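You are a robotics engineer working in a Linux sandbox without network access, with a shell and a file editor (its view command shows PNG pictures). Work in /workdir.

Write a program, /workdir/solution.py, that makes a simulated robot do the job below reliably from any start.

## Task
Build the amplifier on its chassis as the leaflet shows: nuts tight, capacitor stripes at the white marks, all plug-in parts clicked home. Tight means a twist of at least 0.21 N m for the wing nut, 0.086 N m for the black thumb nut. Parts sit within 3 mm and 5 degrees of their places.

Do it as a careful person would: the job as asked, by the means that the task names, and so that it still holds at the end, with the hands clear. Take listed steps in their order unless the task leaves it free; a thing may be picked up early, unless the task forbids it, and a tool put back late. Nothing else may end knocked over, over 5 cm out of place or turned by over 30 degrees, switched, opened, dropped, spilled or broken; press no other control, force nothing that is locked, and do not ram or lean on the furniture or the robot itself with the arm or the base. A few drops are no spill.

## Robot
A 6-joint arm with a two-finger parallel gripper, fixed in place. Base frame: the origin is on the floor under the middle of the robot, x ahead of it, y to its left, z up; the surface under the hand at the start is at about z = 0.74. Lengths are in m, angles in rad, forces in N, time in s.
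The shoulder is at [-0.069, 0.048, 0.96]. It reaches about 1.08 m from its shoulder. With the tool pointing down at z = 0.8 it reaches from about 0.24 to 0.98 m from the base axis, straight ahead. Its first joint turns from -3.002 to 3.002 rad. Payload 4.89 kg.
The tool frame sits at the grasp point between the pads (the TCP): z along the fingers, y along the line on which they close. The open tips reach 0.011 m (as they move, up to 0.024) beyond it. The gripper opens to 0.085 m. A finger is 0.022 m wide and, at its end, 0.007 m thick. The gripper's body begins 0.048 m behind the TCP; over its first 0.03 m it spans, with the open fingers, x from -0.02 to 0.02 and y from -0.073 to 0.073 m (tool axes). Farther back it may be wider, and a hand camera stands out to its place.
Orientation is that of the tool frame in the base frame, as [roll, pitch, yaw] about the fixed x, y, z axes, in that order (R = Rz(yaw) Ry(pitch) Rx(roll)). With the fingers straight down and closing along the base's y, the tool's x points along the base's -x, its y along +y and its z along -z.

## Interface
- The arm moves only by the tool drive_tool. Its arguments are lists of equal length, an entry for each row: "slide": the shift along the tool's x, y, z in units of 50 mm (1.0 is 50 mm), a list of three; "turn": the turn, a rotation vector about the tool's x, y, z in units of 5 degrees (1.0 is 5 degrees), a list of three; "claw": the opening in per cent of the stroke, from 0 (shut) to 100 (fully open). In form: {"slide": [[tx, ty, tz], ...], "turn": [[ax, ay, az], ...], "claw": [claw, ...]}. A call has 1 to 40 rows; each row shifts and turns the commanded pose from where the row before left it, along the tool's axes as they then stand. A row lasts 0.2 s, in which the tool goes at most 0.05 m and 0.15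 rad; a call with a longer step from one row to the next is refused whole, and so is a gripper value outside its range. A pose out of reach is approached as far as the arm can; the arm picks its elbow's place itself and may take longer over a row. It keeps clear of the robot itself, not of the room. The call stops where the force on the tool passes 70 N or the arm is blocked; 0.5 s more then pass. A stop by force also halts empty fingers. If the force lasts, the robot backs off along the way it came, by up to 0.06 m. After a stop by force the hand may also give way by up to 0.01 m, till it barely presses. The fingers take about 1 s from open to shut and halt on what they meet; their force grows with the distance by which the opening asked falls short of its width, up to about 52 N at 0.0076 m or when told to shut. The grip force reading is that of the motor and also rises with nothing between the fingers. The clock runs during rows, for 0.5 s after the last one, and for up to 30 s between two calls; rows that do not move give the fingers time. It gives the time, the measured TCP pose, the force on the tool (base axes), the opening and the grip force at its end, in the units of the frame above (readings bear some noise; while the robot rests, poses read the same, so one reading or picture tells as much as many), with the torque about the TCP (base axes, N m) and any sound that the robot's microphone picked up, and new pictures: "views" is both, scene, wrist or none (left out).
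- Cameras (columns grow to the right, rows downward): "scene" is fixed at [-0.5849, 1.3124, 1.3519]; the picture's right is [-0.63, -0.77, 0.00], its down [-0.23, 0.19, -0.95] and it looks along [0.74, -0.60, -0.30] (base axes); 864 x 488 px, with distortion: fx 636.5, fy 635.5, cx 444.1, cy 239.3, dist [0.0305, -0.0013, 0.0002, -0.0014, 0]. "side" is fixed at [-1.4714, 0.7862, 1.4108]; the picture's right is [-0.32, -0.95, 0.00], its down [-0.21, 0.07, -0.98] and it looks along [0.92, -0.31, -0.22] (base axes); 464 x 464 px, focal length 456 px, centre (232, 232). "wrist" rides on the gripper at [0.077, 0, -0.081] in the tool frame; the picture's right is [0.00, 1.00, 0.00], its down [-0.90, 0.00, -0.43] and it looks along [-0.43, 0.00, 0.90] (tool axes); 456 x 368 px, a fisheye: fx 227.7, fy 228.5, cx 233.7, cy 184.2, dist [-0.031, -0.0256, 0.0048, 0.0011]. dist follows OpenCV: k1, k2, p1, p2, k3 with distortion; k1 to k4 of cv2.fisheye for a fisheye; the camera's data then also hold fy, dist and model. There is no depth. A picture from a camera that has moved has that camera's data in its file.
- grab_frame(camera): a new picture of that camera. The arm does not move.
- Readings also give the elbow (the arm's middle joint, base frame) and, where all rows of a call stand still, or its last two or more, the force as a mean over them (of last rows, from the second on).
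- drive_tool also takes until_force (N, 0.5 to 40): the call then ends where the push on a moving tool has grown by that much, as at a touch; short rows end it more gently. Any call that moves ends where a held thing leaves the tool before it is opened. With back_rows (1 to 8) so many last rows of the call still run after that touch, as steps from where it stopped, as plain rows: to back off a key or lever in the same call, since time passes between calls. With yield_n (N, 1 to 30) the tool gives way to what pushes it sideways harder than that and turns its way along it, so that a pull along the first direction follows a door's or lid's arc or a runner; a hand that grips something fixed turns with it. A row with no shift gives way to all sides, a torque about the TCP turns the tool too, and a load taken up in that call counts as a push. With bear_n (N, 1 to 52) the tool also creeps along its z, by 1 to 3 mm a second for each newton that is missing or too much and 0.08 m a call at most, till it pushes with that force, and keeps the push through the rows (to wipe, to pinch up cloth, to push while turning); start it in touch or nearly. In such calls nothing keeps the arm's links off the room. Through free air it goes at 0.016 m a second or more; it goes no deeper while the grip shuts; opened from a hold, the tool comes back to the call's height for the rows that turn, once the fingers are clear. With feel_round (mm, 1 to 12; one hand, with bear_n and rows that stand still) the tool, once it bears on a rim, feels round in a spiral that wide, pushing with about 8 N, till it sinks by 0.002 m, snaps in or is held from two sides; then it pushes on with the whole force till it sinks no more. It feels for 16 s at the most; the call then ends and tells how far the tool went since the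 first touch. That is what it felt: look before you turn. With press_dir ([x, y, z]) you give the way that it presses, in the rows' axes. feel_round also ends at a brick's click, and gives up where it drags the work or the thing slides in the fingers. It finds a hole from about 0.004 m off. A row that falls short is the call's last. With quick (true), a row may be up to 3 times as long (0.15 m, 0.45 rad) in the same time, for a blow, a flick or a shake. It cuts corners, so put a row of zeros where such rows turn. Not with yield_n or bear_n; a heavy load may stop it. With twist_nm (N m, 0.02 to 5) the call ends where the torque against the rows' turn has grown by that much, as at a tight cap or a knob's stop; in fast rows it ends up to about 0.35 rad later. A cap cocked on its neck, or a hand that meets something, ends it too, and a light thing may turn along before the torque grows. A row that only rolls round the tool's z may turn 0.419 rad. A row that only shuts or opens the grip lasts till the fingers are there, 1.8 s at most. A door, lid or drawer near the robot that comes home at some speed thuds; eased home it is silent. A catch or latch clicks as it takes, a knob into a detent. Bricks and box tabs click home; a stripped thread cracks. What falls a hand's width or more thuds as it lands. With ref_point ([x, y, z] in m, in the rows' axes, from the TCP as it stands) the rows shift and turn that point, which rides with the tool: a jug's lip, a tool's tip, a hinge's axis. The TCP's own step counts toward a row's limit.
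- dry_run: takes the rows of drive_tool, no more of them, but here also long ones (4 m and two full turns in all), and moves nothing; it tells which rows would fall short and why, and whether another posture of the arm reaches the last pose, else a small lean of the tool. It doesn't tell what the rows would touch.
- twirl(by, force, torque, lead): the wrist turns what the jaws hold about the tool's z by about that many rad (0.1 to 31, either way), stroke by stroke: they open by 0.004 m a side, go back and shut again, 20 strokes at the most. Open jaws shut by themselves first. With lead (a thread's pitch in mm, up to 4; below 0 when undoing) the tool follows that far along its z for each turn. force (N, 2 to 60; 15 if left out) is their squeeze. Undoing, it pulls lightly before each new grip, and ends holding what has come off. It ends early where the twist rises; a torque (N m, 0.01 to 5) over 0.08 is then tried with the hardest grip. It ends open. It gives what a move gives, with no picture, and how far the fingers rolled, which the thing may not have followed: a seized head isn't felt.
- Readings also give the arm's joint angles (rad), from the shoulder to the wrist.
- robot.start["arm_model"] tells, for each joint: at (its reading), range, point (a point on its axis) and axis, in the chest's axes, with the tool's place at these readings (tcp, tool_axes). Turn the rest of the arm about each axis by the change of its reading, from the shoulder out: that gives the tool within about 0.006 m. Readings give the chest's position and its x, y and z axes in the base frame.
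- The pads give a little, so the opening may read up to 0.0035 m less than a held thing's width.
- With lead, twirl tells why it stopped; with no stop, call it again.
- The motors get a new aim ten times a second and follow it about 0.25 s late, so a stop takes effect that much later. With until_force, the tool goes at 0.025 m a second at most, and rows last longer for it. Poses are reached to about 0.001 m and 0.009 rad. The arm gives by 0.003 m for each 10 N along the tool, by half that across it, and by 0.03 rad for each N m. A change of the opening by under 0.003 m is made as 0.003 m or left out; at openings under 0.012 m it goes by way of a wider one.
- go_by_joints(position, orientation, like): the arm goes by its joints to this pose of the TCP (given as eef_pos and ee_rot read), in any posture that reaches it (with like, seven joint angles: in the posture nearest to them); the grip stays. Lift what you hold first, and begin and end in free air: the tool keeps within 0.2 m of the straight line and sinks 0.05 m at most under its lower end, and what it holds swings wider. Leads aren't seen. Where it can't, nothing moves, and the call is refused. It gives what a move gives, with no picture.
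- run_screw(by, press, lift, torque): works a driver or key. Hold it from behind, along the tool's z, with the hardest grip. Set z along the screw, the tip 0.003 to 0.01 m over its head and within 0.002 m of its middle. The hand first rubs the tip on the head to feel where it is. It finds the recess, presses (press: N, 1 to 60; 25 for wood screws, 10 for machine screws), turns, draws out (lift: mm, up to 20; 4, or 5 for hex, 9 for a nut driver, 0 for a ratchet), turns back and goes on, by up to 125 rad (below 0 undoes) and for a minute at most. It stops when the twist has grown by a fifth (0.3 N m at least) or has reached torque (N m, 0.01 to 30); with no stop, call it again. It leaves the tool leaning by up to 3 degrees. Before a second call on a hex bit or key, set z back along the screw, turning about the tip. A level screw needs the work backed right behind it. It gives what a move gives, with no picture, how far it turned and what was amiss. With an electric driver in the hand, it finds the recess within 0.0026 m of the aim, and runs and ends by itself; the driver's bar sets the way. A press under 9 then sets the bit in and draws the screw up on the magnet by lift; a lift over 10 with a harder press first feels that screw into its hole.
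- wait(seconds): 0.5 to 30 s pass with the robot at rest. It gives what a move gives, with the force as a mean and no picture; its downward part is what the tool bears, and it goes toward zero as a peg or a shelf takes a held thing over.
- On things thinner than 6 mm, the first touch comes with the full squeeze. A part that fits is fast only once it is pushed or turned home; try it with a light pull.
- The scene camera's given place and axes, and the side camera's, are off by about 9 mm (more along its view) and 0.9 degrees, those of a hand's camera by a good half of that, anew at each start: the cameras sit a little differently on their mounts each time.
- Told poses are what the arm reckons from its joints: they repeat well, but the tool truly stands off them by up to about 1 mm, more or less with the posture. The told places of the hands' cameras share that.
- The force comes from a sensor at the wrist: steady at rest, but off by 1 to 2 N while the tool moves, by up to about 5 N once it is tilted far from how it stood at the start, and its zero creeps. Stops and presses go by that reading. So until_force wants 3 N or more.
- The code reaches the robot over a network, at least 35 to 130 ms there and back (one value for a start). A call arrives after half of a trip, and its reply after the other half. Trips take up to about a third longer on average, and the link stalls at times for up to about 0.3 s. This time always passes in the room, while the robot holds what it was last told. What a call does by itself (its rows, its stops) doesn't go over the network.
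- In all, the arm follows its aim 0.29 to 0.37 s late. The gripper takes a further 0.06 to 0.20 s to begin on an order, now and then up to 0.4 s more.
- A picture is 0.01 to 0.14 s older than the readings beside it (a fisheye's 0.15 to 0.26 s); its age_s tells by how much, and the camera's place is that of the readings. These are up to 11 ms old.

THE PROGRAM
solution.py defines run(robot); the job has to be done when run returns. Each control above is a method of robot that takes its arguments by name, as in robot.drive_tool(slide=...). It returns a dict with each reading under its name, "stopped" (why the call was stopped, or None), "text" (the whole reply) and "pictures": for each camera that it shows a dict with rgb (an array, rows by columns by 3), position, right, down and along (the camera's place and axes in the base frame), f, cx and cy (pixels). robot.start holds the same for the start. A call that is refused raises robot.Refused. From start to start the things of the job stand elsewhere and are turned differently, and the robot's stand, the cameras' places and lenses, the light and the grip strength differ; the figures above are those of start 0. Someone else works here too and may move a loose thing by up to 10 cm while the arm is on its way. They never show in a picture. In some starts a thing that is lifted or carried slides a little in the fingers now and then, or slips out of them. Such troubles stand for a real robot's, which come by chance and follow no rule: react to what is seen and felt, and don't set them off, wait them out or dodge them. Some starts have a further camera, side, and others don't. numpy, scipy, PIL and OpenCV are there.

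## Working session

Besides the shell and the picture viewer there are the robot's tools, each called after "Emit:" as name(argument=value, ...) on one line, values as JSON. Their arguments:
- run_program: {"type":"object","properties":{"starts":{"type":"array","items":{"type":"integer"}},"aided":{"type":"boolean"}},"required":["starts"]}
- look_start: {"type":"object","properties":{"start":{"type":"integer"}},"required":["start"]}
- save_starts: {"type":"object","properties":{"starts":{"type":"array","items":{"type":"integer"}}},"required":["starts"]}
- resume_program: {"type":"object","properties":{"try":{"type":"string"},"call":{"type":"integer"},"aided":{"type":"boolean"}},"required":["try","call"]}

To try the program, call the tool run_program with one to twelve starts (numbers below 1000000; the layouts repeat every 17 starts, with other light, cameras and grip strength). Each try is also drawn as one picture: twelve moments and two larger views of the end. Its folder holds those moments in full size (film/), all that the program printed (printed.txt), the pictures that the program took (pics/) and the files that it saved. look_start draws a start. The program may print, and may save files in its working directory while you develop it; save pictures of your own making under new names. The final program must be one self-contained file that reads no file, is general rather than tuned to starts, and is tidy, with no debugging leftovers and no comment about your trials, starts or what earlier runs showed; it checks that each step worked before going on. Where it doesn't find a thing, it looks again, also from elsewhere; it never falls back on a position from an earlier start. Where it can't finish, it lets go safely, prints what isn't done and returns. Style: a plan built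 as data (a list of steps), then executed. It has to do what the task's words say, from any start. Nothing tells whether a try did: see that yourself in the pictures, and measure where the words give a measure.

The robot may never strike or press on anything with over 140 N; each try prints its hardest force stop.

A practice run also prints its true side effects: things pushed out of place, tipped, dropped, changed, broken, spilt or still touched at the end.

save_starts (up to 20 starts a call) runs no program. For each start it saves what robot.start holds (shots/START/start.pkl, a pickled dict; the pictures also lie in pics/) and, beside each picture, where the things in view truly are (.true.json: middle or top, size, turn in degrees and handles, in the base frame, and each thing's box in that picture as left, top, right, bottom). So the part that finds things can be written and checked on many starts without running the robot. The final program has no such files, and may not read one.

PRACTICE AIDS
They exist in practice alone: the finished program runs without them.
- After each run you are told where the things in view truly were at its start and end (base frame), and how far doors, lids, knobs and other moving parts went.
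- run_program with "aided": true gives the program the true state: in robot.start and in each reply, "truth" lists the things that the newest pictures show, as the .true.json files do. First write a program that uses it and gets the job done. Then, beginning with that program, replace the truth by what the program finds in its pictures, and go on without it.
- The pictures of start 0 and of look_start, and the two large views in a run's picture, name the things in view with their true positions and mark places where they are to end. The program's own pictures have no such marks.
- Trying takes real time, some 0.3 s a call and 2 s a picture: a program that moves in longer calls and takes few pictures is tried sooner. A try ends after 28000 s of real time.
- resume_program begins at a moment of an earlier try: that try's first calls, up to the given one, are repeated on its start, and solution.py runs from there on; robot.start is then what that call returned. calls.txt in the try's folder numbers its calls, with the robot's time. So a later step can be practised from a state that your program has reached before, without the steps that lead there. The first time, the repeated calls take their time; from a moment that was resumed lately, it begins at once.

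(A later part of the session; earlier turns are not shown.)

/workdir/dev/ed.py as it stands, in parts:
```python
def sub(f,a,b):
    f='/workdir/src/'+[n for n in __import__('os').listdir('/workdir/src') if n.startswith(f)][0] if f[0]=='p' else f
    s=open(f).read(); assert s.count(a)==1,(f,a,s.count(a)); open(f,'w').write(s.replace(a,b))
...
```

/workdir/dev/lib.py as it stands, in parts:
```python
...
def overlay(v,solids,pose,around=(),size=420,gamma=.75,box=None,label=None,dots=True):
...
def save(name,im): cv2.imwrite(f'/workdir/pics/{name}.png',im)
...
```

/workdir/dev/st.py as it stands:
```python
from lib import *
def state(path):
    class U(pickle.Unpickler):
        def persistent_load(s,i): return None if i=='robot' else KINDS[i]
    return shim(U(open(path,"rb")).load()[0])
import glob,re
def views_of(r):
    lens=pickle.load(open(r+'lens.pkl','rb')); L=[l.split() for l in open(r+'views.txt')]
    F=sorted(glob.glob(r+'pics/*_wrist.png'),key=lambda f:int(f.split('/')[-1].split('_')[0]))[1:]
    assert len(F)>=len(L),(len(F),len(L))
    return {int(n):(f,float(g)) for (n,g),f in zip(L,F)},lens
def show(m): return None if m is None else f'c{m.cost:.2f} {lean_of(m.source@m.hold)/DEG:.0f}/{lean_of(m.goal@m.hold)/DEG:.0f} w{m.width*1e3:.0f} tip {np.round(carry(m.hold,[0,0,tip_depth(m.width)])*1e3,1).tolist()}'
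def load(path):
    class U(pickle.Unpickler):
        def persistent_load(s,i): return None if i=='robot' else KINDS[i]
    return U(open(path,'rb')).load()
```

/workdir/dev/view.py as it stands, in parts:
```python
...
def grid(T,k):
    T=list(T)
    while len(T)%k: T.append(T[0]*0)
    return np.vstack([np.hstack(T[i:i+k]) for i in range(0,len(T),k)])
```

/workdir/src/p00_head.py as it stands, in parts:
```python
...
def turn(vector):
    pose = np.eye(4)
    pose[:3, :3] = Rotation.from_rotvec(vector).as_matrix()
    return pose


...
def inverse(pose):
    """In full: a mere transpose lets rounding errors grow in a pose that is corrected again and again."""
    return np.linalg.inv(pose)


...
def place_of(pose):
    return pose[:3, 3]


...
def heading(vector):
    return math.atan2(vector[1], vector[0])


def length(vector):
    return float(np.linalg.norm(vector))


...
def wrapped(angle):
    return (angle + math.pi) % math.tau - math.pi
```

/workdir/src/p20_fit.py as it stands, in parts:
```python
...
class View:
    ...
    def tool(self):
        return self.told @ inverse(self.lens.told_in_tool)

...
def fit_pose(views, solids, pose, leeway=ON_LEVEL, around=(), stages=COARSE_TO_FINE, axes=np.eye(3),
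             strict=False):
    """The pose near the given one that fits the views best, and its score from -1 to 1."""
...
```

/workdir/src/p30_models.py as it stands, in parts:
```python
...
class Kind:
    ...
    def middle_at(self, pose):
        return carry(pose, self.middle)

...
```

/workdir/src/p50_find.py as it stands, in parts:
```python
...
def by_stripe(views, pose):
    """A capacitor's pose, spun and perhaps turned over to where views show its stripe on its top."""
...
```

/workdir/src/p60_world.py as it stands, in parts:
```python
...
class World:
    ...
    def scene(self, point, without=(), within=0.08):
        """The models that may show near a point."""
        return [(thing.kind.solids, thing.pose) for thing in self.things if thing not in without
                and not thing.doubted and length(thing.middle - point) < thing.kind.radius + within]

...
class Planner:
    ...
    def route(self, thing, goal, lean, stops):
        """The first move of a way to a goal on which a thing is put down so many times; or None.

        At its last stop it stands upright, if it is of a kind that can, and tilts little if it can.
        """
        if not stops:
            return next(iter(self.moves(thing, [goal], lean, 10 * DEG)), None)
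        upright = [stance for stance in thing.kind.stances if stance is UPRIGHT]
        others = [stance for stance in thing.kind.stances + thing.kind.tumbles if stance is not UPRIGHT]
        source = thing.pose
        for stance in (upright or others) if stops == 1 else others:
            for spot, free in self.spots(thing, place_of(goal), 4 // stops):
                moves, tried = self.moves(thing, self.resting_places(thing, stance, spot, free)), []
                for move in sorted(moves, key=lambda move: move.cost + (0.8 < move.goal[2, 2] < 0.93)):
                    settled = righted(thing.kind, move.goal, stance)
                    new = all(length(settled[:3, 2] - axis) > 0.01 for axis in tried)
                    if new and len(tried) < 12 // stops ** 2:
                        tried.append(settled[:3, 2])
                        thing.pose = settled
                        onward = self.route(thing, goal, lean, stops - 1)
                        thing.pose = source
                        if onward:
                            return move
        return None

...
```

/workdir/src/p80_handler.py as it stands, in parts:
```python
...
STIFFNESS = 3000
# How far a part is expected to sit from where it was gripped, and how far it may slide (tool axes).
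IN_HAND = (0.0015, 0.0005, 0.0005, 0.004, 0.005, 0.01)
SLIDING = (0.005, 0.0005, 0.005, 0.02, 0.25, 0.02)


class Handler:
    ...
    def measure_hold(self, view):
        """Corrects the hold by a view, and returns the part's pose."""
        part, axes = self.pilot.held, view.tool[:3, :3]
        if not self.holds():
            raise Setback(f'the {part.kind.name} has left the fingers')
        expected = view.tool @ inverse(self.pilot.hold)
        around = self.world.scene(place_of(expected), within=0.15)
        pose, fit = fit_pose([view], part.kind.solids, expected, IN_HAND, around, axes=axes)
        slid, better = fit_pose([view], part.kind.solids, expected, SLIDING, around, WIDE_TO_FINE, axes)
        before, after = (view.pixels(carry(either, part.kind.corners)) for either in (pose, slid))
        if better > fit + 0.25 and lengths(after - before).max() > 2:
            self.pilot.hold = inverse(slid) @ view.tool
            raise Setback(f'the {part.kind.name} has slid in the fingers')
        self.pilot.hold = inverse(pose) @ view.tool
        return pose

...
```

```bash
cd /workdir/dev; sed -n 200,267p ../src/p20*.py; cat > t_caph.py <<'E'
from st import *
T=[]; E=[]
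for f in sorted(glob.glob('/workdir/runs/0[67]*/caph*.pkl')):
    b,V,P,truth=load(f); u=min(truth,key=lambda u:length(np.array(u['centre'])-CAPACITOR.middle_at(P)))
    v=V[0]; around=b.world.scene(place_of(P),within=.15); ax=v.tool[:3,:3]
    P=P@turn((u['yaw']*DEG-heading(P[:3,0]))*Z); row=[]
    for d in (0,-8,8):
        X0=P@turn(d*DEG*Z); A,f0=fit_pose(V,CAPACITOR.solids,X0,IN_HAND,around,axes=ax)
        Q=by_stripe(V,A)
        R,f2=fit_pose(V,CAPACITOR.solids,X0,IN_HAND[:5]+(.1,),around,WIDE_TO_FINE,axes=ax)
        row+=[wrapped(heading(B[:3,0])-u['yaw']*DEG)/DEG for B in (Q,R)]+[f2-f0]
    print(f[-16:],'in tool',round(heading((inverse(v.tool)@P)[:3,0])/DEG),np.round(row,1),round(f2,2),v.gap,u['tilt']); E.append(row)
    T.append(overlay(V[0],CAPACITOR.solids,R,size=200,label=f[-16:]))
print(np.std(E,0),np.abs(E).max(0))
save('a',grid(T,8))
E
python t_caph.py
```

```text
def settle(edge_sets, poses_for, leeway, values=None):
    """The values for which poses_for(values), one pose of the model in each view's camera frame,
    fits the edges best. leeway is how far each value is expected to lie from zero."""
    leeway = np.asarray(leeway, float)
    values = np.zeros(len(leeway)) if values is None else values

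    def predict(trial):
        return [e.predicted(pose) for e, pose in zip(edge_sets, poses_for(trial))]

    scale = np.concatenate([np.full(len(e.points), e.scale) for e in edge_sets])
    base = np.concatenate(predict(values))
    slopes = np.array([(np.concatenate(predict(values + 1e-5 * axis)) - base) / 1e-5
                       for axis in np.eye(len(values))]).T / scale[:, None]
    for slack in (2.0, 1.2, 0.8, 0.5, 0.4, 0.4):
        predicted = predict(values)
        found = [e.matches(p, slack) for e, p in zip(edge_sets, predicted)]
        error = (np.concatenate([f[0] for f in found]) - np.concatenate(predicted)) / scale
        weight = np.concatenate([f[1] for f in found]) / (1 + (error / slack) ** 2) / 0.6 ** 2
        normal = slopes.T @ (slopes * weight[:, None]) + np.diag(leeway ** -2)
        values = values + np.linalg.solve(normal, slopes.T @ (weight * error) - values / leeway ** 2)
    return values


def moved(pose, values, pivot, axes=np.eye(3)):
    """The pose, shifted and turned about a point by six values along some axes."""
    return shift(*axes @ values[:3]) @ turned_about(pose, pivot, axes @ values[3:])


def middle_of(solids):
    corners = np.vstack([solid.corners for solid in solids])
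    return (corners.min(0) + corners.max(0)) / 2


ON_LEVEL = (0.01, 0.01, 1e-6, 1e-6, 1e-6, 0.3)
ASKEW = (0.01, 0.01, 0.004, 0.15, 0.15, 0.3)
COARSE_TO_FINE = ((2, 3), (1, 3), (1, 2))
WIDE_TO_FINE = ((3, 4), *COARSE_TO_FINE)
WIDE_TO_COARSE = ((4, 5), (3, 4), (2, 3))


def fit_pose(views, solids, pose, leeway=ON_LEVEL, around=(), stages=COARSE_TO_FINE, axes=np.eye(3),
             strict=False):
    """The pose near the given one that fits the views best, and its score from -1 to 1."""
    pivot, values = carry(pose, middle_of(solids)), np.zeros(6)

    def poses_for(trial):
        return [inverse(view.pose) @ moved(pose, trial, pivot, axes) for view in views]

    for scale, reach in stages:
        edges = [Edges(view, solids, moved(pose, values, pivot, axes), around, scale, reach,
                       strict=strict) for view in views]
        values = settle(edges, poses_for, leeway, values)
    support = np.concatenate([e.support(e.predicted(p)) for e, p in zip(edges, poses_for(values))])
    return moved(pose, values, pivot, axes), float(support.sum() / (len(support) + 3))


def fit_lens(lens, views, solids, pose):
    """Finds where the camera truly sits from views of a thing that stands still. Returns its pose."""
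    def poses_for(trial):
        placed, error = moved(pose, trial[6:], place_of(pose)), lens.error @ nudge(trial[:6])
        return [inverse(view.told @ error) @ placed for view in views]

    leeway = [0.005] * 3 + [0.02] * 3 + [0.01, 0.01, 0.005, 1e-6, 1e-6, 0.1]
    for scale, reach in ((6, 5), (4, 5), (3, 4), (2, 4), (1.5, 3), (1, 3), (1, 2)):
        edges = [Edges(view, solids, pose, (), scale, reach, spacing=5) for view in views]
        values = settle(edges, poses_for, leeway)
        pose, lens.error = moved(pose, values[6:], place_of(pose)), lens.error @ nudge(values[:6])
    return pose
133/caph0122.pkl in tool -180 [ 2.4  0.6 -0.  -0.2 -4.4  0.1  2.1  4.4  0.1] 0.48 0.0248 0
133/caph0188.pkl in tool -60 [-4.2  1.6  0.  -7.5  0.3  0.2 -1.4  1.8  0.2] 0.56 0.0248 0
135/caph0120.pkl in tool -60 [ -3.2   0.6  -0.  -10.5   0.4   0.2   0.9   1.7   0.2] 0.6 0.0248 0
135/caph0186.pkl in tool -74 [-0.4  4.1 -0.1  0.2  2.4  0.3  1.6  6.3 -0. ] 0.49 0.0245 0
131/caph0117.pkl in tool -104 [-0.  -2.   0.  -8.  -7.1 -0.   8.  11.3 -0. ] 0.51 0.0241 0
131/caph0128.pkl in tool -165 [ 1.1 -0.5 -0.  -0.1 -5.6  0.   2.   6.2 -0. ] 0.2 0.0241 0
131/caph0139.pkl in tool 153 [-4.4 -0.4  0.  -9.1 -5.   0.  -5.5  5.5  0. ] 0.11 0.0248 0
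131/caph0150.pkl in tool 129 [-2.1  1.3  0.  -8.  -4.9 -0.1  7.9  2.8 -0. ] 0.29 0.0248 0
131/caph0161.pkl in tool 75 [-0.  -1.2  0.  -8.  -7.6  0.   7.9  1.7  0.3] 0.33 0.0241 0
131/caph0172.pkl in tool 12 [-0.2  0.8  0.  -6.2  0.5  0.3  8.9  1.1  0.1] 0.46 0.0244 0
131/caph0183.pkl in tool -43 [ -1.6  -0.5   0.  -11.2  -1.    0.1   3.    0.2   0.2] 0.43 0.0244 0
131/caph0194.pkl in tool -76 [-1.1 -0.9  0.  -8.   0.   0.3  8.   8.5 -0. ] 0.5 0.0244 0
133/caph0120.pkl in tool -180 [ 0.5  1.   0.  -3.2 -4.6  0.  -1.4  2.7  0.1] 0.39 0.0248 0
133/caph0133.pkl in tool 127 [-1.9  1.9  0.1 -3.7 -8.5 -0.   2.4  3.9  0.1] 0.38 0.0248 0
133/caph0146.pkl in tool 81 [-0.1 -3.4 -0.  -3.2 -4.7  0.1 -0.9  0.3  0.3] 0.45 0.0248 0
133/caph0159.pkl in tool 25 [ 0.4  1.1  0.  -9.4  0.9  0.3  8.9  1.4  0.1] 0.51 0.0248 0
133/caph0172.pkl in tool -25 [ -1.9  -1.5   0.  -10.3  -2.    0.2   6.9  -1.4   0.2] 0.53 0.0248 0
133/caph0185.pkl in tool -60 [-4.6  3.9 -0.  -9.4  3.2  0.2  3.3  4.2  0.1] 0.45 0.0248 0
133/caph0198.pkl in tool -112 [ 4.   0.2 -0.1  8.5 -6.5  0.1  7.5  3.3  0.1] 0.35 0.0248 0
133/caph0211.pkl in tool -135 [-3.3  1.2  0.2 -6.9 -5.9  0.  -6.1  8.5  0. ] 0.18 0.024 0
138/caph0118.pkl in tool -150 [ 3.3 -0.1  0.   3.4 -2.4  0.   1.9 11.4  0. ] 0.37 0.0248 0
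138/caph0131.pkl in tool 157 [-1.   0.6 -0.  -0.1 -1.1 -0.  -2.3 12.3  0. ] 0.35 0.0248 0
138/caph0144.pkl in tool 124 [-4.7 -2.1  0.  -5.8 -4.1 -0.  -5.3 -1.1  0.1] 0.37 0.0248 0
138/caph0157.pkl in tool 85 [-0.7 -2.   0.  -1.9 -4.1  0.  -4.   7.2  0. ] 0.2 0.0248 0
138/caph0170.pkl in tool 36 [ 0.9 -0.3 -0.  -8.  -0.9  0.2 10.  -0.1  0. ] 0.44 0.0248 0
138/caph0183.pkl in tool -27 [-0.8 -1.8  0.  -7.9 -2.4  0.1  9.2 -0.9  0.2] 0.4 0.0248 0
138/caph0196.pkl in tool -66 [-2.8  1.6  0.  -3.3 -0.7  0.1  2.7  8.2 -0. ] 0.26 0.0248 0
138/caph0209.pkl in tool -116 [ 0.   1.1  0.  -8.  -1.6 -0.   8.   5.4  0.1] 0.45 0.0248 0
141/caph0118.pkl in tool -104 [ 0.   1.1 -0.  -8.  -2.4  0.   8.   7.5 -0. ] 0.44 0.024 0
141/caph0129.pkl in tool -147 [-0.  -0.3 -0.  -8.  -2.7 -0.1  8.   8.4 -0. ] 0.21 0.0248 0
141/caph0140.pkl in tool 156 [-0.2  1.5  0.1 -1.3 -1.3  0.1  1.1  3.8  0.2] 0.41 0.0248 0
141/caph0151.pkl in tool 97 [ 0.1  1.1  0.  -8.  -7.9 -0.   7.9  3.3  0.1] 0.51 0.0248 0
141/caph0162.pkl in tool 59 [ 2.6 -3.   0.  -2.4 -3.3  0.2  1.5 -2.5  0.5] 0.54 0.0248 0
142/caph0118.pkl in tool -135 [-0.5  4.9 -0.  -1.2 -4.1  0.  -0.5 13.1 -0.1] 0.3 0.0241 0
142/caph0129.pkl in tool 165 [-1.7  0.5 -0.  -1.7 -1.5  0.  -1.5  7.4  0.1] 0.33 0.0241 1
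142/caph0140.pkl in tool 125 [-3.8 -2.5 -0.  -2.2 -9.1  0.  -4.6  2.   0.2] 0.37 0.0248 0
142/caph0151.pkl in tool 87 [ 1.7 -3.5  0.1  0.  -9.3  0.   3.1  2.4  0.3] 0.54 0.0248 0
142/caph0162.pkl in tool 37 [ 2.2  0.6 -0.  -8.1  0.2  0.3  9.5  1.   0.2] 0.49 0.0248 0
142/caph0173.pkl in tool -14 [ -0.9  -1.4  -0.  -10.1  -1.8   0.1   6.9  -0.4   0.5] 0.61 0.0241 0
142/caph0184.pkl in tool -52 [-3.8  3.   0.  -2.5  2.4  0.5  4.6  3.6  0.3] 0.54 0.0248 0
142/caph0195.pkl in tool -115 [-0.2 -2.2  0.1 -1.7 -4.8  0.  -0.4 12.3  0.1] 0.46 0.0248 0
149/caph0117.pkl in tool -105 [ 0.1  2.5 -0.  -8.  -0.   0.1  7.9  5.8  0. ] 0.38 0.0239 0
149/caph0128.pkl in tool -143 [ 5.5  0.5  0.   6.1  0.1  0.1  6.5  3.7 -0. ] 0.25 0.0247 0
149/caph0139.pkl in tool 176 [ 2.8  2.8  0.1  2.8 -2.5 -0.   3.3  9.   0. ] 0.45 0.0247 1
149/caph0150.pkl in tool 135 [ 0.8 -6.1 -0.1  1.4 -9.6  0.1  0.2  5.5  0. ] 0.38 0.0239 0
149/caph0161.pkl in tool 71 [ 0.7 -6.6  0.1  0.  -9.3 -0.  -0.7 -0.5  0.3] 0.44 0.0244 0
149/caph0172.pkl in tool 17 [-0.2  0.3  0.  -8.5 -0.1  0.6  8.5  0.6  0.2] 0.69 0.0244 0
149/caph0183.pkl in tool -30 [-0.7 -1.6 -0.  -8.7 -2.   0.3  8.2 -1.1  0.3] 0.63 0.0247 0
149/caph0194.pkl in tool -56 [-1.2  0.6  0.  -9.4 -0.   0.2  2.6  1.   0.5] 0.56 0.0247 0
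[2.2174 2.2697 0.0467 4.6436 3.2934 0.143  4.5904 4.0084 0.1433] [ 5.4993  6.5787  0.1999 11.2253  9.573   0.5945  9.9614 13.1186  0.52  ]
```

```bash
cd /workdir; grep go_by runs/066_start133/calls.txt | tr '\n' ';'; n=$(grep go_by runs/066_start133/calls.txt | sed -n 12p | cut -d' ' -f1); sed -n "$((n-24)),$((n+20))p" runs/066_start133/calls.txt | tr '\n' ';'; cat > solution.py <<'E'
import numpy as np
def run(robot):
    o=robot.grab_frame(camera='wrist'); s=robot.start
    print(s['eef_pos'],np.degrees(s['ee_rot']).round(1),s['finger_gap'],[(u['centre'],u['yaw'],u['tilt']) for u in o['truth'] if 'apac' in u['name']])
E
```

```text
59 147.3 s go_by_joints;113 240.6 s go_by_joints;163 325.7 s go_by_joints;224 446.4 s go_by_joints;337 656.5 s go_by_joints;430 848.9 s go_by_joints;680 1238.4 s go_by_joints;806 1450.3 s go_by_joints;869 1554.0 s go_by_joints;955 1718.8 s go_by_joints;996 1792.6 s go_by_joints;1065 1933.3 s go_by_joints;1129 2077.2 s go_by_joints;1169 2150.0 s go_by_joints;1205 2220.5 s go_by_joints;1241 2294.3 s go_by_joints;1280 2373.4 s go_by_joints;1322 2450.1 s go_by_joints;1358 2521.0 s go_by_joints;1041 1881.4 s drive_tool;1042 1883.2 s drive_tool;1043 1884.4 s drive_tool;1044 1885.9 s drive_tool;1045 1891.8 s drive_tool;1046 1891.8 s grab_frame;1047 1896.5 s drive_tool;1048 1896.5 s grab_frame;1049 1903.2 s drive_tool;1050 1903.3 s grab_frame;1051 1910.7 s drive_tool;1052 1912.2 s drive_tool;1053 1912.2 s grab_frame;1054 1913.2 s drive_tool;1055 1916.0 s drive_tool;1056 1917.7 s drive_tool;1057 1919.2 s drive_tool;1058 1920.4 s drive_tool;1059 1922.3 s drive_tool;1060 1923.8 s drive_tool;1061 1929.6 s drive_tool;1062 1931.3 s drive_tool;1063 1932.2 s drive_tool;1064 1932.2 s grab_frame;1065 1933.3 s go_by_joints;1066 1934.5 s drive_tool;1067 1936.0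 s drive_tool;1068 1937.5 s drive_tool;1069 1938.9 s drive_tool;1070 1940.4 s drive_tool;1071 1941.9 s drive_tool;1072 1943.3 s drive_tool;1073 1944.8 s drive_tool;1074 1946.3 s drive_tool;1075 1947.8 s drive_tool;1076 1949.2 s drive_tool;1077 1950.7 s drive_tool;1078 1952.0 s drive_tool;1079 1953.5 s drive_tool;1080 1957.2 s drive_tool;1081 1957.2 s grab_frame;1082 1959.9 s drive_tool;1083 1960.0 s grab_frame;1084 1964.6 s drive_tool;1085 1964.7 s grab_frame;
```

Emit:
resume_program(try="066_start133", call=1064, aided=true)

```text
start 133: the program ran to its end; ended at 1932 s after 1 calls; force stops 0; side effects: amp can1 is still touched; picture: runs/071_start133/film.png
truly, at the start (base frame, m): rubber pad middle [0.12, 0.582, 0.762], turned -44.0 degrees; ring transformer middle [0.29, 0.796, 0.755], turned -180.0 degrees; clamp disc middle [0.18, 0.645, 0.762], turned -44.0 degrees; green main board middle [0.818, 0.35, 0.753], turned -158.0 degrees; wing nut middle [0.163, 0.494, 0.746], turned 69.0 degrees; black thumb nut middle [0.068, 0.616, 0.748], turned -27.0 degrees; black thumb nut middle [0.197, 0.768, 0.75], turned -11.0 degrees; yellow fuse cover middle [0.716, 0.189, 0.749], turned 146.0 degrees; blue relay middle [0.237, 0.682, 0.746], turned -168.0 degrees; striped capacitor middle [0.61, 0.002, 0.752], turned 173.0 degrees; striped capacitor middle [0.56, 0.066, 0.752], turned 68.0 degrees; red amplifier card middle [0.289, 0.326, 0.747], turned -86.0 degrees; red amplifier card middle [0.543, 0.485, 0.747], turned -39.0 degrees; blue control board middle [0.329, 0.211, 0.755], turned 129.0 degrees; grey ribbed knob middle [0.555, -0.104, 0.748], turned 76.0 degrees; grey ribbed knob middle [0.446, 0.196, 0.748], turned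 103.0 degrees
truly, at the end (base frame, m): rubber pad middle [0.333, 0.5, 0.75], turned -31.0 degrees; ring transformer middle [0.333, 0.501, 0.767], turned 165.0 degrees; clamp disc middle [0.333, 0.5, 0.784], turned -60.0 degrees; green main board middle [0.45, 0.383, 0.773], turned -45.0 degrees; wing nut middle [0.333, 0.5, 0.794], turned -85.0 degrees; black thumb nut middle [0.425, 0.494, 0.772], turned -163.0 degrees; black thumb nut middle [0.474, 0.272, 0.772], turned -125.0 degrees; yellow fuse cover middle [0.382, 0.409, 0.772], turned 135.0 degrees; blue relay middle [0.423, 0.45, 0.776], turned -45.0 degrees; striped capacitor middle [0.468, 0.421, 0.803], turned -53.0 degrees; striped capacitor middle [0.56, 0.066, 0.752], turned 68.0 degrees; red amplifier card middle [0.289, 0.326, 0.747], turned -86.0 degrees; red amplifier card middle [0.543, 0.485, 0.747], turned -39.0 degrees; blue control board middle [0.329, 0.211, 0.755], turned 129.0 degrees; grey ribbed knob middle [0.555, -0.104, 0.748], turned 76.0 degrees; grey ribbed knob middle [0.446, 0.196, 0.748], turned 103.0 degrees
[0.4677, 0.4213, 0.8175] [179.9  -0.2 135. ] 0.0248 [([0.468, 0.421, 0.803], -53.0, 0), ([0.56, 0.066, 0.752], 68.0, 90)]
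```

```bash
cd /workdir/dev; cat ed.py; cat > t_caph.py <<'E'
from st import *
E=[]
for f in sorted(glob.glob('/workdir/runs/0[67]*/caph*.pkl')):
    b,V,P,truth=load(f); u=min(truth,key=lambda u:length(np.array(u['centre'])-CAPACITOR.middle_at(P)))
    v=V[0]; around=b.world.scene(place_of(P),within=.15); ax=v.tool[:3,:3]
    P=P@turn((u['yaw']*DEG-heading(P[:3,0]))*Z); row=[]; row2=[]
    a=round(heading((inverse(v.tool)@P)[:3,0])/DEG)
    if abs(a)>45: continue
    for d in (0,-4,4,-14,14,-22,22,-30,30):
        X0=P@turn(d*DEG*Z)
        R,f2=fit_pose(V,CAPACITOR.solids,X0,IN_HAND[:5]+(.3,),around,WIDE_TO_FINE,axes=ax)
        R2,f3=max((fit_pose(V,CAPACITOR.solids,X0@turn(s*Z),IN_HAND[:5]+(.1,),around,axes=ax) for s in np.arange(-2,3)*.2),key=lambda o:o[1])
        row+=[wrapped(heading(R[:3,0])-u['yaw']*DEG)/DEG]; row2+=[wrapped(heading(R2[:3,0])-u['yaw']*DEG)/DEG]
    print(f[-16:],a,np.round(row,1),np.round(row2,1),round(f3,2))
E
python t_caph.py
```

```text
def sub(f,a,b):
    f='/workdir/src/'+[n for n in __import__('os').listdir('/workdir/src') if n.startswith(f)][0] if f[0]=='p' else f
    s=open(f).read(); assert s.count(a)==1,(f,a,s.count(a)); open(f,'w').write(s.replace(a,b))
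def between(f,a,z,b):
    f='/workdir/src/'+[n for n in __import__('os').listdir('/workdir/src') if n.startswith(f)][0] if f[0]=='p' else f
    s=open(f).read(); assert s.count(a)==1,(f,a,s.count(a)); i=s.index(a); j=s.index(z,i) if z else len(s); open(f,'w').write(s[:i]+b+s[j:])
131/caph0172.pkl 12 [  0.9   0.8   0.9   0.8   1.    0.8   0.9 -23.6  23.2] [0.9 0.6 0.5 0.8 0.9 0.9 0.9 0.7 1.1] 0.46
131/caph0183.pkl -43 [ -0.7  -0.8  -0.4  -1.   -0.1  -0.6   0.1 -22.4  43.7] [-0.3  0.5 -0.8  0.4 -0.1 -0.2 -0.8 -0.8  0.6] 0.43
133/caph0159.pkl 25 [  1.1   1.1   1.1   1.1   1.1   1.1   1.4 -23.4  22.2] [1.6 1.5 1.4 1.4 1.7 1.2 1.6 0.9 1.4] 0.5
133/caph0172.pkl -25 [ -1.5  -1.5  -1.7  -1.6  -1.7  -1.7  -1.7 -23.   44.4] [-2.1 -1.8 -1.6 -1.8  0.2 -2.  -1.6 -1.9 -1.3] 0.53
138/caph0170.pkl 36 [ -0.5  -0.4  -0.5  -0.4  -0.7  -0.5  21.8 -34.8  21.7] [-0.1  0.1 -0.3 -0.2 -0.2 -1.7 -0.3 -1.1 -0.5] 0.44
138/caph0183.pkl -27 [ -2.1  -1.4  -1.9  -2.2  -1.8  -2.9  -1.2 -23.5  22.6] [-1.8 -2.6  0.6 -2.2 -3.2 -3.1 -1.8 -3.  -0.6] 0.42
142/caph0162.pkl 37 [  0.6   0.6   0.6   0.4   0.5   0.4  24.  -44.8  24.1] [-0.1  0.3  0.1 -0.3  0.6 -0.1  0.5  0.1  0.9] 0.49
142/caph0173.pkl -14 [ -1.4  -1.5  -1.4  -1.5  -0.8  -1.5  -0.8 -22.2  24.4] [-0.2 -0.7 -0.4 -0.6 -1.2 -1.2 -0.5 -2.  -0.7] 0.6
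149/caph0172.pkl 17 [ 0.3  0.3  0.4  0.2  0.4  0.4  0.4  0.1 21. ] [ 0.4  0.8  0.7  0.7  0.5  0.4  0.7 -0.1  0.6] 0.67
149/caph0183.pkl -30 [ -1.7  -1.8  -1.7  -1.8  -1.7  -1.8  -1.6 -23.5  44.7] [-1.  -1.2 -1.3 -1.1 -1.3 -1.3 -1.7 -2.  -1.2] 0.62
```

```bash
cd /workdir/dev; python - <<'E'
from ed import *
sub('p60','''        At its last stop it stands upright, if it is of a kind that can, and tilts little if it can.
        """
        if not stops:
            return next(iter(self.moves(thing, [goal], lean, 10 * DEG)), None)
''','''        At its last stop it stands upright, if it is of a kind that can, and tilts little if it can.
        A capacitor goes to its goal with its stripe towards the camera.
        """
        if not stops:
            moves = self.moves(thing, [goal], lean, 10 * DEG)
            return next((move for move in moves if thing.kind is not CAPACITOR or move.hold[0, 0] > 0.8), None)
''')
sub('p80','''# How far a part is expected to sit from where it was gripped, and how far it may slide (tool axes).
''','''# How far a part is expected to sit from where it was gripped, and may slide or spin (tool axes).
''')
sub('p80','''SLIDING = (0.005, 0.0005, 0.005, 0.02, 0.25, 0.02)
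''','''SLIDING = (0.005, 0.0005, 0.005, 0.02, 0.25, 0.02)
SPINNING = (*IN_HAND[:5], 0.3)
''')
sub('p80','''within=0.15)
        pose, fit''','''within=0.15)
        if part.kind is CAPACITOR:
            guesses = [expected @ turn(spin * Z) for spin in (-0.5, 0, 0.5)]
            spun, _ = max((fit_pose([view], part.kind.solids, guess, SPINNING, around, WIDE_TO_FINE, axes)
                           for guess in guesses), key=lambda option: option[1])
            expected = expected @ turn(heading((inverse(expected) @ spun)[:3, 0]) * Z)
        pose, fit''')
E
cd ..; for f in runs/0[456]*/log.txt; do grep -A3 "examine .*->wing nut" $f | grep -v DOUBT | awk -v f=${f:5:12} '/examine/{match($0,/ z \[[^]]*\]/); z=substr($0,RSTART,RLENGTH); match($0,/ at \[[^]]*\]/); a=substr($0,RSTART,RLENGTH); getline t; if (t ~ /take/){getline r; print f,a,z,"|",substr(t,index(t,"cost")),"|",substr(r,index(r," "),62)}}'; done | grep -v "0, 1.0\] |" | cut -c1-200 | tail -60
```

```text
045_start67/  at [-130.6, 134.1, 6.0]  z [0.0, 1.0, -0.0] | cost -0.70 lean 0/0 w32 tip [-0.0, -5.0, 13.5] |     hover [-0.0, -0.1, -0.0] 0.17 last -0.02 gap 0.0319 F [0.2
045_start68/  at [-226.6, 42.3, 6.0]  z [-0.0, 1.0, -0.0] | cost 0.01 lean 15/60 w32 tip [0.0, -2.7, 10.7] |     hover [0.1, -0.1, -0.0] 0.36 last 0.29 gap 0.032 F [-0.9, 
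045_start69/  at [-230.2, 61.6, 6.0]  z [0.0, 1.0, 0.0] | cost 0.35 lean 45/30 w32 tip [-0.0, -2.7, 4.8] |     hover [0.1, 0.0, -0.0] 0.39 last 0.50 gap 0.0319 F [-0.9, 
045_start70/  at [-227.0, 141.1, 6.0]  z [0.0, 1.0, -0.0] | cost -0.70 lean 0/0 w32 tip [0.0, 5.0, 13.5] |     hover [0.1, -0.0, 0.0] 0.27 last 0.03 gap 0.032 F [-0.2, 0
045_start71/  at [-228.1, -54.0, 6.0]  z [-0.0, 1.0, -0.0] | cost -0.71 lean 0/0 w32 tip [-0.0, 5.0, 13.5] |     hover [0.0, 0.2, -0.0] 0.29 last 0.28 gap 0.0318 F [0.5, -
045_start71/  at [-237.5, -55.5, 6.1]  z [0.3, 1.0, 0.0] | cost 0.15 lean 45/31 w32 tip [0.5, 1.9, 7.0] |    stop: stopped in row 1: the held thing left the tool; the c
045_start72/  at [-389.8, 51.1, 6.0]  z [-0.0, 1.0, 0.0] | cost 0.02 lean 15/60 w32 tip [-0.0, 2.7, 10.7] |     hover [0.2, -0.0, 0.0] 0.23 last 0.26 gap 0.0319 F [-0.7, 
045_start73/  at [-99.8, 131.5, 6.0]  z [-0.0, 1.0, 0.0] | cost -0.01 lean 15/60 w32 tip [0.0, -2.7, 10.7] |     hover [-0.0, -0.1, 0.0] 0.35 last 0.25 gap 0.0319 F [-0.2,
045_start73/  at [-47.3, 113.4, 6.1]  z [-0.3, 1.0, -0.0] | cost -0.71 lean 0/0 w32 tip [1.4, -4.8, 13.5] |     hover [-0.1, 0.0, -0.0] 0.25 last 0.20 gap 0.0312 F [0.9, 
045_start73/  at [-218.7, 24.4, 6.1]  z [-0.3, 1.0, -0.0] | cost 0.20 lean 45/31 w32 tip [0.5, -1.9, 7.0] |  !! Setback: the fingers did not close on the wing nut.
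045_start73/  at [-217.8, 25.1, 6.1]  z [-0.3, 1.0, -0.0] | cost 0.19 lean 45/31 w32 tip [0.5, -1.9, 7.0] |  !! Setback: the fingers did not close on the wing nut.
048_start78/  at [-116.9, 163.1, 6.0]  z [0.0, 1.0, -0.0] | cost 0.05 lean 15/60 w32 tip [0.0, 2.7, 10.7] |     hover [-0.1, 0.0, -0.0] 0.26 last 0.24 gap 0.0319 F [0.3, 
048_start82/  at [-233.8, -125.1, 6.0]  z [0.0, 1.0, -0.0] | cost -0.03 lean 15/60 w32 tip [0.0, 2.7, 10.7] |     hover [0.1, 0.0, -0.0] 0.39 last 0.33 gap 0.0319 F [1.0, 0
048_start83/  at [-137.3, 132.8, 6.0]  z [0.0, 1.0, -0.0] | cost 0.43 lean 15/60 w32 tip [0.0, 2.7, 10.7] |     hover [0.0, -0.1, -0.0] 0.29 last 0.23 gap 0.032 F [-0.8, 
048_start84/  at [-129.1, 135.1, 6.0]  z [-0.0, 1.0, -0.0] | cost -0.71 lean 0/0 w32 tip [0.0, -5.0, 13.5] |     hover [0.0, 0.1, -0.0] 0.28 last 0.15 gap 0.0319 F [0.3, -
048_start84/  at [-231.9, 60.5, 6.1]  z [-0.3, 1.0, -0.0] | cost 1.51 lean 16/0 w16 tip [0.0, -2.5, 8.0] |     hover [0.0, -0.0, -0.0] 0.30 last 0.16 gap 0.0156 F [0.6, 
048_start84/  at [-230.4, 61.1, 6.1]  z [-0.3, 1.0, 0.0] | cost 1.50 lean 16/0 w16 tip [0.0, -2.5, 8.0] |     hover [-0.0, -0.0, -0.0] 0.29 last 0.32 gap 0.0152 F [0.0,
048_start84/  at [-229.7, 63.2, 6.1]  z [-0.3, 1.0, 0.0] | cost 1.50 lean 16/0 w16 tip [0.0, -2.5, 8.0] |     hover [-0.0, 0.0, -0.0] 0.26 last 0.32 gap 0.0156 F [-0.2,
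048_start84/  at [-230.3, 61.7, 6.1]  z [-0.3, 1.0, 0.0] | cost 1.50 lean 16/0 w16 tip [0.0, -2.5, 8.0] |    stop: stopped in row 4: the held thing left the tool; the c
048_start84/  at [-244.5, 49.4, 6.1]  z [-0.3, 1.0, -0.0] | cost 1.50 lean 16/0 w16 tip [-0.0, -2.5, 8.0] |     hover [-0.1, 0.1, -0.0] 0.28 last 0.39 gap 0.0156 F [0.9, 
048_start84/  at [-229.7, 58.6, 6.1]  z [-0.3, 1.0, -0.0] | cost 1.50 lean 16/0 w16 tip [-0.0, -2.5, 8.0] |     hover [-0.1, 0.1, -0.0] 0.26 last 0.36 gap 0.0156 F [0.9, 
048_start84/  at [-230.5, 57.7, 5.3]  z [-0.3, 1.0, -0.0] | cost 1.52 lean 3/15 w16 tip [-0.9, 3.4, 8.0] |     hover [0.1, -0.0, 0.0] 0.35 last 0.25 gap 0.0156 F [0.1, -
048_start84/  at [-230.6, 58.1, 5.3]  z [-0.3, 1.0, -0.0] | cost 1.53 lean 3/15 w16 tip [-0.9, 3.4, 8.0] |     hover [-0.0, -0.1, 0.0] 0.33 last 0.27 gap 0.0156 F [0.2, 
048_start84/  at [-230.5, 56.3, 6.1]  z [-0.3, 1.0, -0.0] | cost 1.50 lean 16/0 w16 tip [-0.0, -2.5, 8.0] |     hover [-0.3, 0.0, -0.0] 0.23 last 0.42 gap 0.0156 F [1.2, 
048_start84/  at [-230.3, 57.7, 6.1]  z [-0.3, 1.0, -0.0] | cost 1.50 lean 16/0 w16 tip [-0.0, -2.5, 8.0] |     hover [-0.1, 0.2, -0.0] 0.24 last 0.35 gap 0.0156 F [0.4, 
048_start84/  at [-229.9, 58.2, 5.3]  z [-0.3, 1.0, -0.0] | cost 1.50 lean 2/15 w16 tip [0.9, -3.4, 8.0] |     hover [-0.0, 0.0, 0.0] 0.34 last 0.22 gap 0.016 F [0.3, -0
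048_start84/  at [-230.6, 58.2, 6.1]  z [-0.3, 1.0, -0.0] | cost 1.50 lean 16/0 w16 tip [-0.0, -2.5, 8.0] |     hover [-0.1, -0.1, -0.0] 0.36 last 0.34 gap 0.0156 F [0.9,
048_start84/  at [-232.8, 59.3, 6.1]  z [-0.3, 1.0, -0.0] | cost 1.50 lean 16/0 w16 tip [-0.0, -2.5, 8.0] |     hover [-0.2, 0.2, -0.0] 0.25 last 0.31 gap 0.0156 F [0.9, 
048_start84/  at [-230.5, 57.1, 6.1]  z [-0.3, 1.0, -0.0] | cost 1.50 lean 16/0 w16 tip [-0.0, -2.5, 8.0] |     hover [-0.1, 0.0, -0.0] 0.25 last 0.45 gap 0.0156 F [1.2, 
048_start84/  at [-230.5, 57.6, 6.1]  z [-0.3, 1.0, -0.0] | cost 1.50 lean 16/0 w16 tip [-0.0, -2.5, 8.0] |     hover [-0.1, 0.1, -0.0] 0.28 last 0.38 gap 0.016 F [1.4, -
048_start84/  at [-230.6, 58.6, 6.1]  z [-0.3, 1.0, -0.0] | cost 1.50 lean 16/0 w16 tip [-0.0, -2.5, 8.0] |     hover [-0.1, 0.2, -0.0] 0.28 last 0.40 gap 0.0156 F [0.9, 
048_start84/  at [-230.4, 57.9, 6.1]  z [-0.3, 1.0, -0.0] | cost 1.50 lean 16/0 w16 tip [-0.0, -2.5, 8.0] |     hover [-0.1, 0.1, -0.0] 0.29 last 0.37 gap 0.0156 F [1.1, 
048_start84/  at [-230.6, 58.1, 6.1]  z [-0.3, 1.0, -0.0] | cost 1.50 lean 16/0 w16 tip [-0.0, -2.5, 8.0] |     hover [-0.0, 0.1, -0.0] 0.19 last 0.26 gap 0.0156 F [1.0, 
048_start84/  at [-230.4, 58.3, 6.1]  z [-0.3, 1.0, -0.0] | cost 1.50 lean 16/0 w16 tip [-0.0, -2.5, 8.0] |     hover [-0.2, 0.0, -0.0] 0.33 last 0.37 gap 0.0156 F [0.8, 
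048_start84/  at [-230.5, 57.6, 6.1]  z [-0.3, 1.0, -0.0] | cost 1.50 lean 16/0 w16 tip [-0.0, -2.5, 8.0] |     hover [-0.1, 0.0, -0.0] 0.29 last 0.33 gap 0.0156 F [1.4, 
048_start84/  at [-230.8, 57.9, 5.3]  z [-0.3, 1.0, -0.0] | cost 1.46 lean 2/15 w16 tip [0.9, -3.4, 8.0] |     hover [0.0, -0.1, 0.0] 0.34 last 0.22 gap 0.016 F [0.4, -0
048_start84/  at [-230.6, 61.0, 5.2]  z [0.3, 1.0, -0.0] | cost 1.48 lean 2/15 w16 tip [-0.9, -3.4, 8.0] |     hover [0.1, -0.1, 0.0] 0.26 last 0.01 gap 0.0156 F [0.5, -
048_start85/  at [-226.0, 42.6, 6.0]  z [-0.0, 1.0, -0.0] | cost 0.00 lean 15/60 w32 tip [0.0, -2.7, 10.7] |     hover [0.0, 0.1, -0.0] 0.21 last 0.25 gap 0.032 F [-0.1, 0
048_start86/  at [-229.5, 61.4, 6.0]  z [0.0, 1.0, -0.0] | cost -0.05 lean 15/60 w32 tip [0.0, 2.7, 10.7] |     hover [-0.0, -0.1, -0.0] 0.31 last 0.30 gap 0.032 F [0.0, 
048_start87/  at [-226.9, 140.9, 6.0]  z [-0.0, 1.0, 0.0] | cost 1.87 lean 30/45 w32 tip [0.0, 0.1, 6.7] |     hover [-0.0, -0.1, -0.0] 0.21 last 0.28 gap 0.032 F [-1.6,
048_start89/  at [-388.7, 51.2, 6.0]  z [0.0, 1.0, -0.0] | cost -0.06 lean 15/60 w32 tip [0.0, 2.7, 10.7] |     hover [-0.1, -0.0, -0.0] 0.36 last 0.30 gap 0.032 F [-0.7,
048_start93/  at [-186.1, 131.7, 6.0]  z [0.0, 1.0, -0.0] | cost -0.01 lean 15/60 w32 tip [0.0, 2.7, 10.7] |     hover [0.0, 0.1, -0.0] 0.33 last 0.12 gap 0.032 F [0.1, -0
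049_start84/  at [-312.8, 113.3, 5.9]  z [-0.0, 0.8, -0.6] | cost -0.67 lean 60/15 w32 tip [0.0, -4.7, 10.8] |     hover [0.0, -0.0, -0.0] 0.22 last 0.24 gap 0.0319 F [2.9, 
050_start100  at [-137.9, 132.7, 6.0]  z [0.0, 1.0, -0.0] | cost 0.48 lean 15/60 w32 tip [0.0, 2.7, 10.7] |     hover [-0.1, -0.1, -0.0] 0.28 last 0.29 gap 0.0318 F [-0.6
050_start101  at [-129.0, 135.0, 6.0]  z [-0.0, 1.0, 0.0] | cost -0.52 lean 0/60 w32 tip [0.0, -5.0, 13.5] |     hover [-0.0, -0.1, -0.0] 0.14 last 0.21 gap 0.0321 F [0.1,
050_start102  at [-226.2, 42.2, 6.0]  z [-0.0, 1.0, -0.0] | cost 0.00 lean 15/60 w32 tip [0.0, -2.7, 10.7] |     hover [0.0, 0.0, -0.0] 0.37 last 0.22 gap 0.032 F [-0.8, -
050_start103  at [-230.2, 60.9, 6.0]  z [-0.0, 1.0, -0.0] | cost -0.05 lean 15/60 w32 tip [0.0, -2.7, 10.7] |     hover [0.1, -0.0, -0.0] 0.36 last 0.40 gap 0.0319 F [0.0, 
050_start103  at [-184.7, -116.9, 5.9]  z [-0.0, 0.8, -0.6] | cost 1.88 lean 4/30 w32 tip [0.0, -0.1, 15.9] |     hover [0.0, -0.0, -0.0] 0.35 last 0.29 gap 0.0319 F [-0.2,
050_start103  at [-172.6, -155.0, 6.1]  z [-0.3, 1.0, -0.0] | cost 1.88 lean 8/60 w32 tip [-0.5, 3.5, 13.5] |    stop: stopped in row 1: the held thing left the tool; the c
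050_start103  at [-167.2, -155.9, 5.3]  z [-0.3, 1.0, -0.0] | cost 1.44 lean 2/1 w16 tip [0.9, -3.4, 8.0] |     hover [0.1, 0.1, 0.0] 0.40 last 0.29 gap 0.0156 F [-0.4, 0
050_start103  at [-165.2, -159.8, 6.1]  z [-0.3, 1.0, -0.0] | cost 1.90 lean 8/60 w32 tip [-0.5, 3.5, 13.5] |     hover [-0.2, 0.0, -0.0] 0.30 last 0.36 gap 0.0319 F [-0.3,
050_start104  at [-226.0, 142.0, 6.0]  z [-0.0, 1.0, -0.0] | cost -0.53 lean 0/60 w32 tip [0.0, -5.0, 13.5] |     hover [0.0, 0.0, -0.0] 0.29 last 0.30 gap 0.032 F [-0.1, -
050_start105  at [-228.4, -55.1, 6.0]  z [0.0, 1.0, 0.0] | cost 0.05 lean 45/30 w32 tip [0.0, 2.7, 4.8] |     hover [-0.1, -0.1, 0.0] 0.37 last 0.31 gap 0.0319 F [-0.6,
050_start94/  at [-251.3, 111.4, 6.0]  z [0.0, 1.0, -0.0] | cost -0.03 lean 15/60 w32 tip [0.0, 2.7, 10.7] |     hover [0.2, -0.2, -0.0] 0.29 last 0.29 gap 0.032 F [-0.6, 
050_start95/  at [-116.0, 163.7, 6.0]  z [-0.0, 1.0, -0.0] | cost 0.08 lean 15/60 w32 tip [0.0, -2.7, 10.7] |     hover [-0.1, -0.0, -0.0] 0.24 last 0.18 gap 0.032 F [0.3, 
050_start97/  at [-162.3, 147.0, 6.0]  z [0.0, 1.0, 0.0] | cost -0.05 lean 15/60 w32 tip [0.0, 2.7, 10.7] |     hover [0.1, -0.1, -0.0] 0.23 last 0.12 gap 0.032 F [-0.1, 
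050_start98/  at [-211.3, 11.3, 6.0]  z [-0.0, 1.0, -0.0] | cost 0.01 lean 15/60 w32 tip [0.0, -2.7, 10.7] |     hover [-0.0, 0.1, -0.0] 0.32 last 0.29 gap 0.0319 F [0.4, 
059_start115  at [-210.9, 11.1, 6.0]  z [-0.0, 1.0, 0.0] | cost 0.01 lean 15/60 w32 tip [0.0, -2.7, 10.7] |     hover [-0.0, 0.1, -0.0] 0.35 last 0.30 gap 0.032 F [0.2, 0
059_start23/  at [-222.9, 54.8, 6.0]  z [0.0, 1.0, -0.0] | cost -0.02 lean 15/60 w32 tip [0.0, 2.7, 10.7] |     hover [0.2, -0.0, -0.0] 0.17 last 0.15 gap 0.0319 F [0.8, 
061_start125  at [-223.0, 55.1, 6.0]  z [-0.0, 1.0, -0.0] | cost -0.02 lean 15/60 w32 tip [0.0, -2.7, 10.7] |     hover [0.1, -0.1, -0.0] 0.25 last 0.35 gap 0.032 F [0.0, 0
```

```bash
cd /workdir; cat dev/x_wing.py; cat src/p05*.py; for f in runs/05[1-8]*/log.txt runs/06[0-5]*/log.txt; do grep -c "w32" $f | sed "s|^|$f |"; done | awk '$2>4'
```

```text
from job import *
def load(robot,state):
    proxy=Proxy(robot)
    class U(pickle.Unpickler):
        def persistent_load(s,i): return proxy if i=='robot' else KINDS[i]
    b,S.n,S.k,S.left=U(open(state,'rb')).load(); S.b=b; return b
def tool_for(b,pose,slope,lean,zc,depth,width,sign):
    a=unit(pose[:3,2]*(1,1,0)); c0=unit(pose[:3,0]*(1,1,0)); up=math.copysign(1,pose[2,0])
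    c=c0*math.cos(slope)+Z*up*math.sin(slope); down=np.cross(a,c); down*=-np.sign(down[2])
    z=down*math.cos(lean)-a*math.sin(lean); T=np.eye(4); T[:3,:3]=np.array([np.cross(sign*c,z),sign*c,z]).T
    T[:3,3]=carry(pose,(0,0,zc))
    tool=T@shift(0,0,-tip_depth(width)); low=carry(tool,finger_points(width)[:,:3])[:,2].min()
    d=(low-(b.world.level-depth))/-down[2]
    return shift(*down*d)@tool
def run(robot,state,trials):
    b=load(robot,state); H=b.handler; out=[]
    for slope,lean,zc,depth,squeeze,end in trials:
        try:
            b.scout.fall=None
            t=next(t for t in b.world.things if t.kind is WING_NUT); t.fell=True; t.merit=None; V=b.scout.examine(t)
            if abs(t.pose[2,2])>.9:
                out.append('upright'); spot,free=next(b.planner.spots(t,t.middle))
                st=turn(75*DEG*X); m=b.planner.moves(t,b.planner.resting_places(t,st,spot,free))[0]; H.take(t,m,V); H.set_down(m.goal); t.fell=True; V=b.scout.examine(t)
            if abs(t.pose[2,2])>.3: out.append(f'odd {t.pose[2,:3].round(2)}'); break
            WING_NUT.squeeze=squeeze; opts=[]
            for sign in (1,-1):
                tool=tool_for(b,t.pose,slope*DEG,lean*DEG,zc*MM,depth*MM,.032,sign); c=b.planner.posture_cost(tool,[t])
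                if c is None: continue
                hold=inverse(t.pose)@tool
                if end is None: opts.append((c,hold,t.pose)); continue
                spot,free=next(b.planner.spots(t,t.middle))
                for yaw in range(0,360,15):
                    G=turn(yaw*DEG*Z)@STRAIGHT_DOWN
                    for L in (end,-end):
                        P=G@turn(L*DEG*Y)@inverse(hold)
                        if P[2,2]>.5:
                            P=WING_NUT.resting(P,spot,b.world.level); c2=b.planner.posture_cost(P@hold,[t])
                            if c2 is not None: opts.append((c+c2,hold,P))
            if not opts: out.append('none'); continue
            c,hold,goal=min(opts,key=lambda o:o[0]); log('TRIAL',slope,lean,zc,depth,squeeze,end,'goal z',goal[2,:3].round(2))
            H.take(t,Move(c,hold,.032,.039,t.pose,goal),V); gap=b.arm.gap
            H.set_down(goal); out.append(f'{slope}/{lean}/{depth}/{squeeze}/{end} OK {gap}')
        except Setback as e:
            out.append(f'{slope}/{lean}/{depth}/{squeeze}/{end} '+str(e)[:30]); H.recover()
            if not any(t.kind is WING_NUT for t in b.world.things): b.world.things.append(t)
        except Exception: out.append(traceback.format_exc()[-400:]); break
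    builtins.print('\n'.join(out))
# ---------------------------------------------------------------- the gripper's shape

STROKE = 0.085
FINGER_LINK = 0.05715
CAMERA_IN_TOOL = shift(0.0774, 0.0, -0.0814) @ turn(-25.5 * DEG * Y) @ turn(90 * DEG * Z)


def link_angle(gap):
    return math.asin(gap / 2 / FINGER_LINK - 0.096)


def tip_depth(gap):
    """How far the finger tips reach beyond the TCP at this opening."""
    return 0.011 + FINGER_LINK * (math.cos(link_angle(gap)) - math.cos(link_angle(STROKE)))


def finger_solids(gap):
    tip, half = tip_depth(gap) / MM, gap / 2 / MM
    return [Solid('hand', size, span, (0, side * (half + size[1] / 2)))
            for side in (-1, 1)
            for size, span in (((22, 7.5), (tip - 38, tip)), ((16, 13), (tip - 38, tip - 14)),
                               ((28, 32), (tip - 80, tip - 40)))]


def finger_points(gap):
    """Points on both fingers' skin, and the room that each of them wants."""
    tip, half = tip_depth(gap) / MM, gap / 2 / MM
    points = []
    for back, wide, thick, room, count in (
            (0, 11, 7.5, 0.4, 7), (2, 11, 7.5, 0.4, 3), (4, 11, 7.5, 0.4, 3), (6, 11, 8, 0.4, 3),
            (9, 11, 9, 0.6, 5), (14, 11, 13, 0.8, 5), (22, 11, 13, 1, 3), (30, 11, 14, 1, 3),
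            (40, 14, 31, 1, 5), (52, 19, 33, 3, 3), (68, 19, 36, 3, 3)):
        points += [(x * wide, side * (half + y * thick), tip - back, room)
                   for x in np.linspace(-1, 1, count) for side in (-1, 1)
                   for y in ((0, 0.33, 0.67, 1) if back in (0, 40) else (0, 1))]
    return np.array(points) * MM


# Balls (x, y, z, radius) that hold the gripper's body and the camera, with room to spare.
HAND_BALLS = np.array([(0, y, -68, 25) for y in (-45, -22, 0, 22, 45)]
                      + [(0, 0, z, 44) for z in (-105, -135, -165, -195)]
                      + [(84, 0, -92, 25), (58, 0, -106, 20), (-30, 0, -95, 26)]) * MM


def finger_balls(gap):
    """Balls that hold the fingers on their way through the air."""
    tip, half = tip_depth(gap) / MM, gap / 2 / MM
    return np.array([(0, side * (half + out), tip - back, radius) for side in (-1, 1) for back, out, radius
                     in ((4, 4, 16), (22, 7, 18), (48, 16, 27), (72, 18, 29))]) * MM
```

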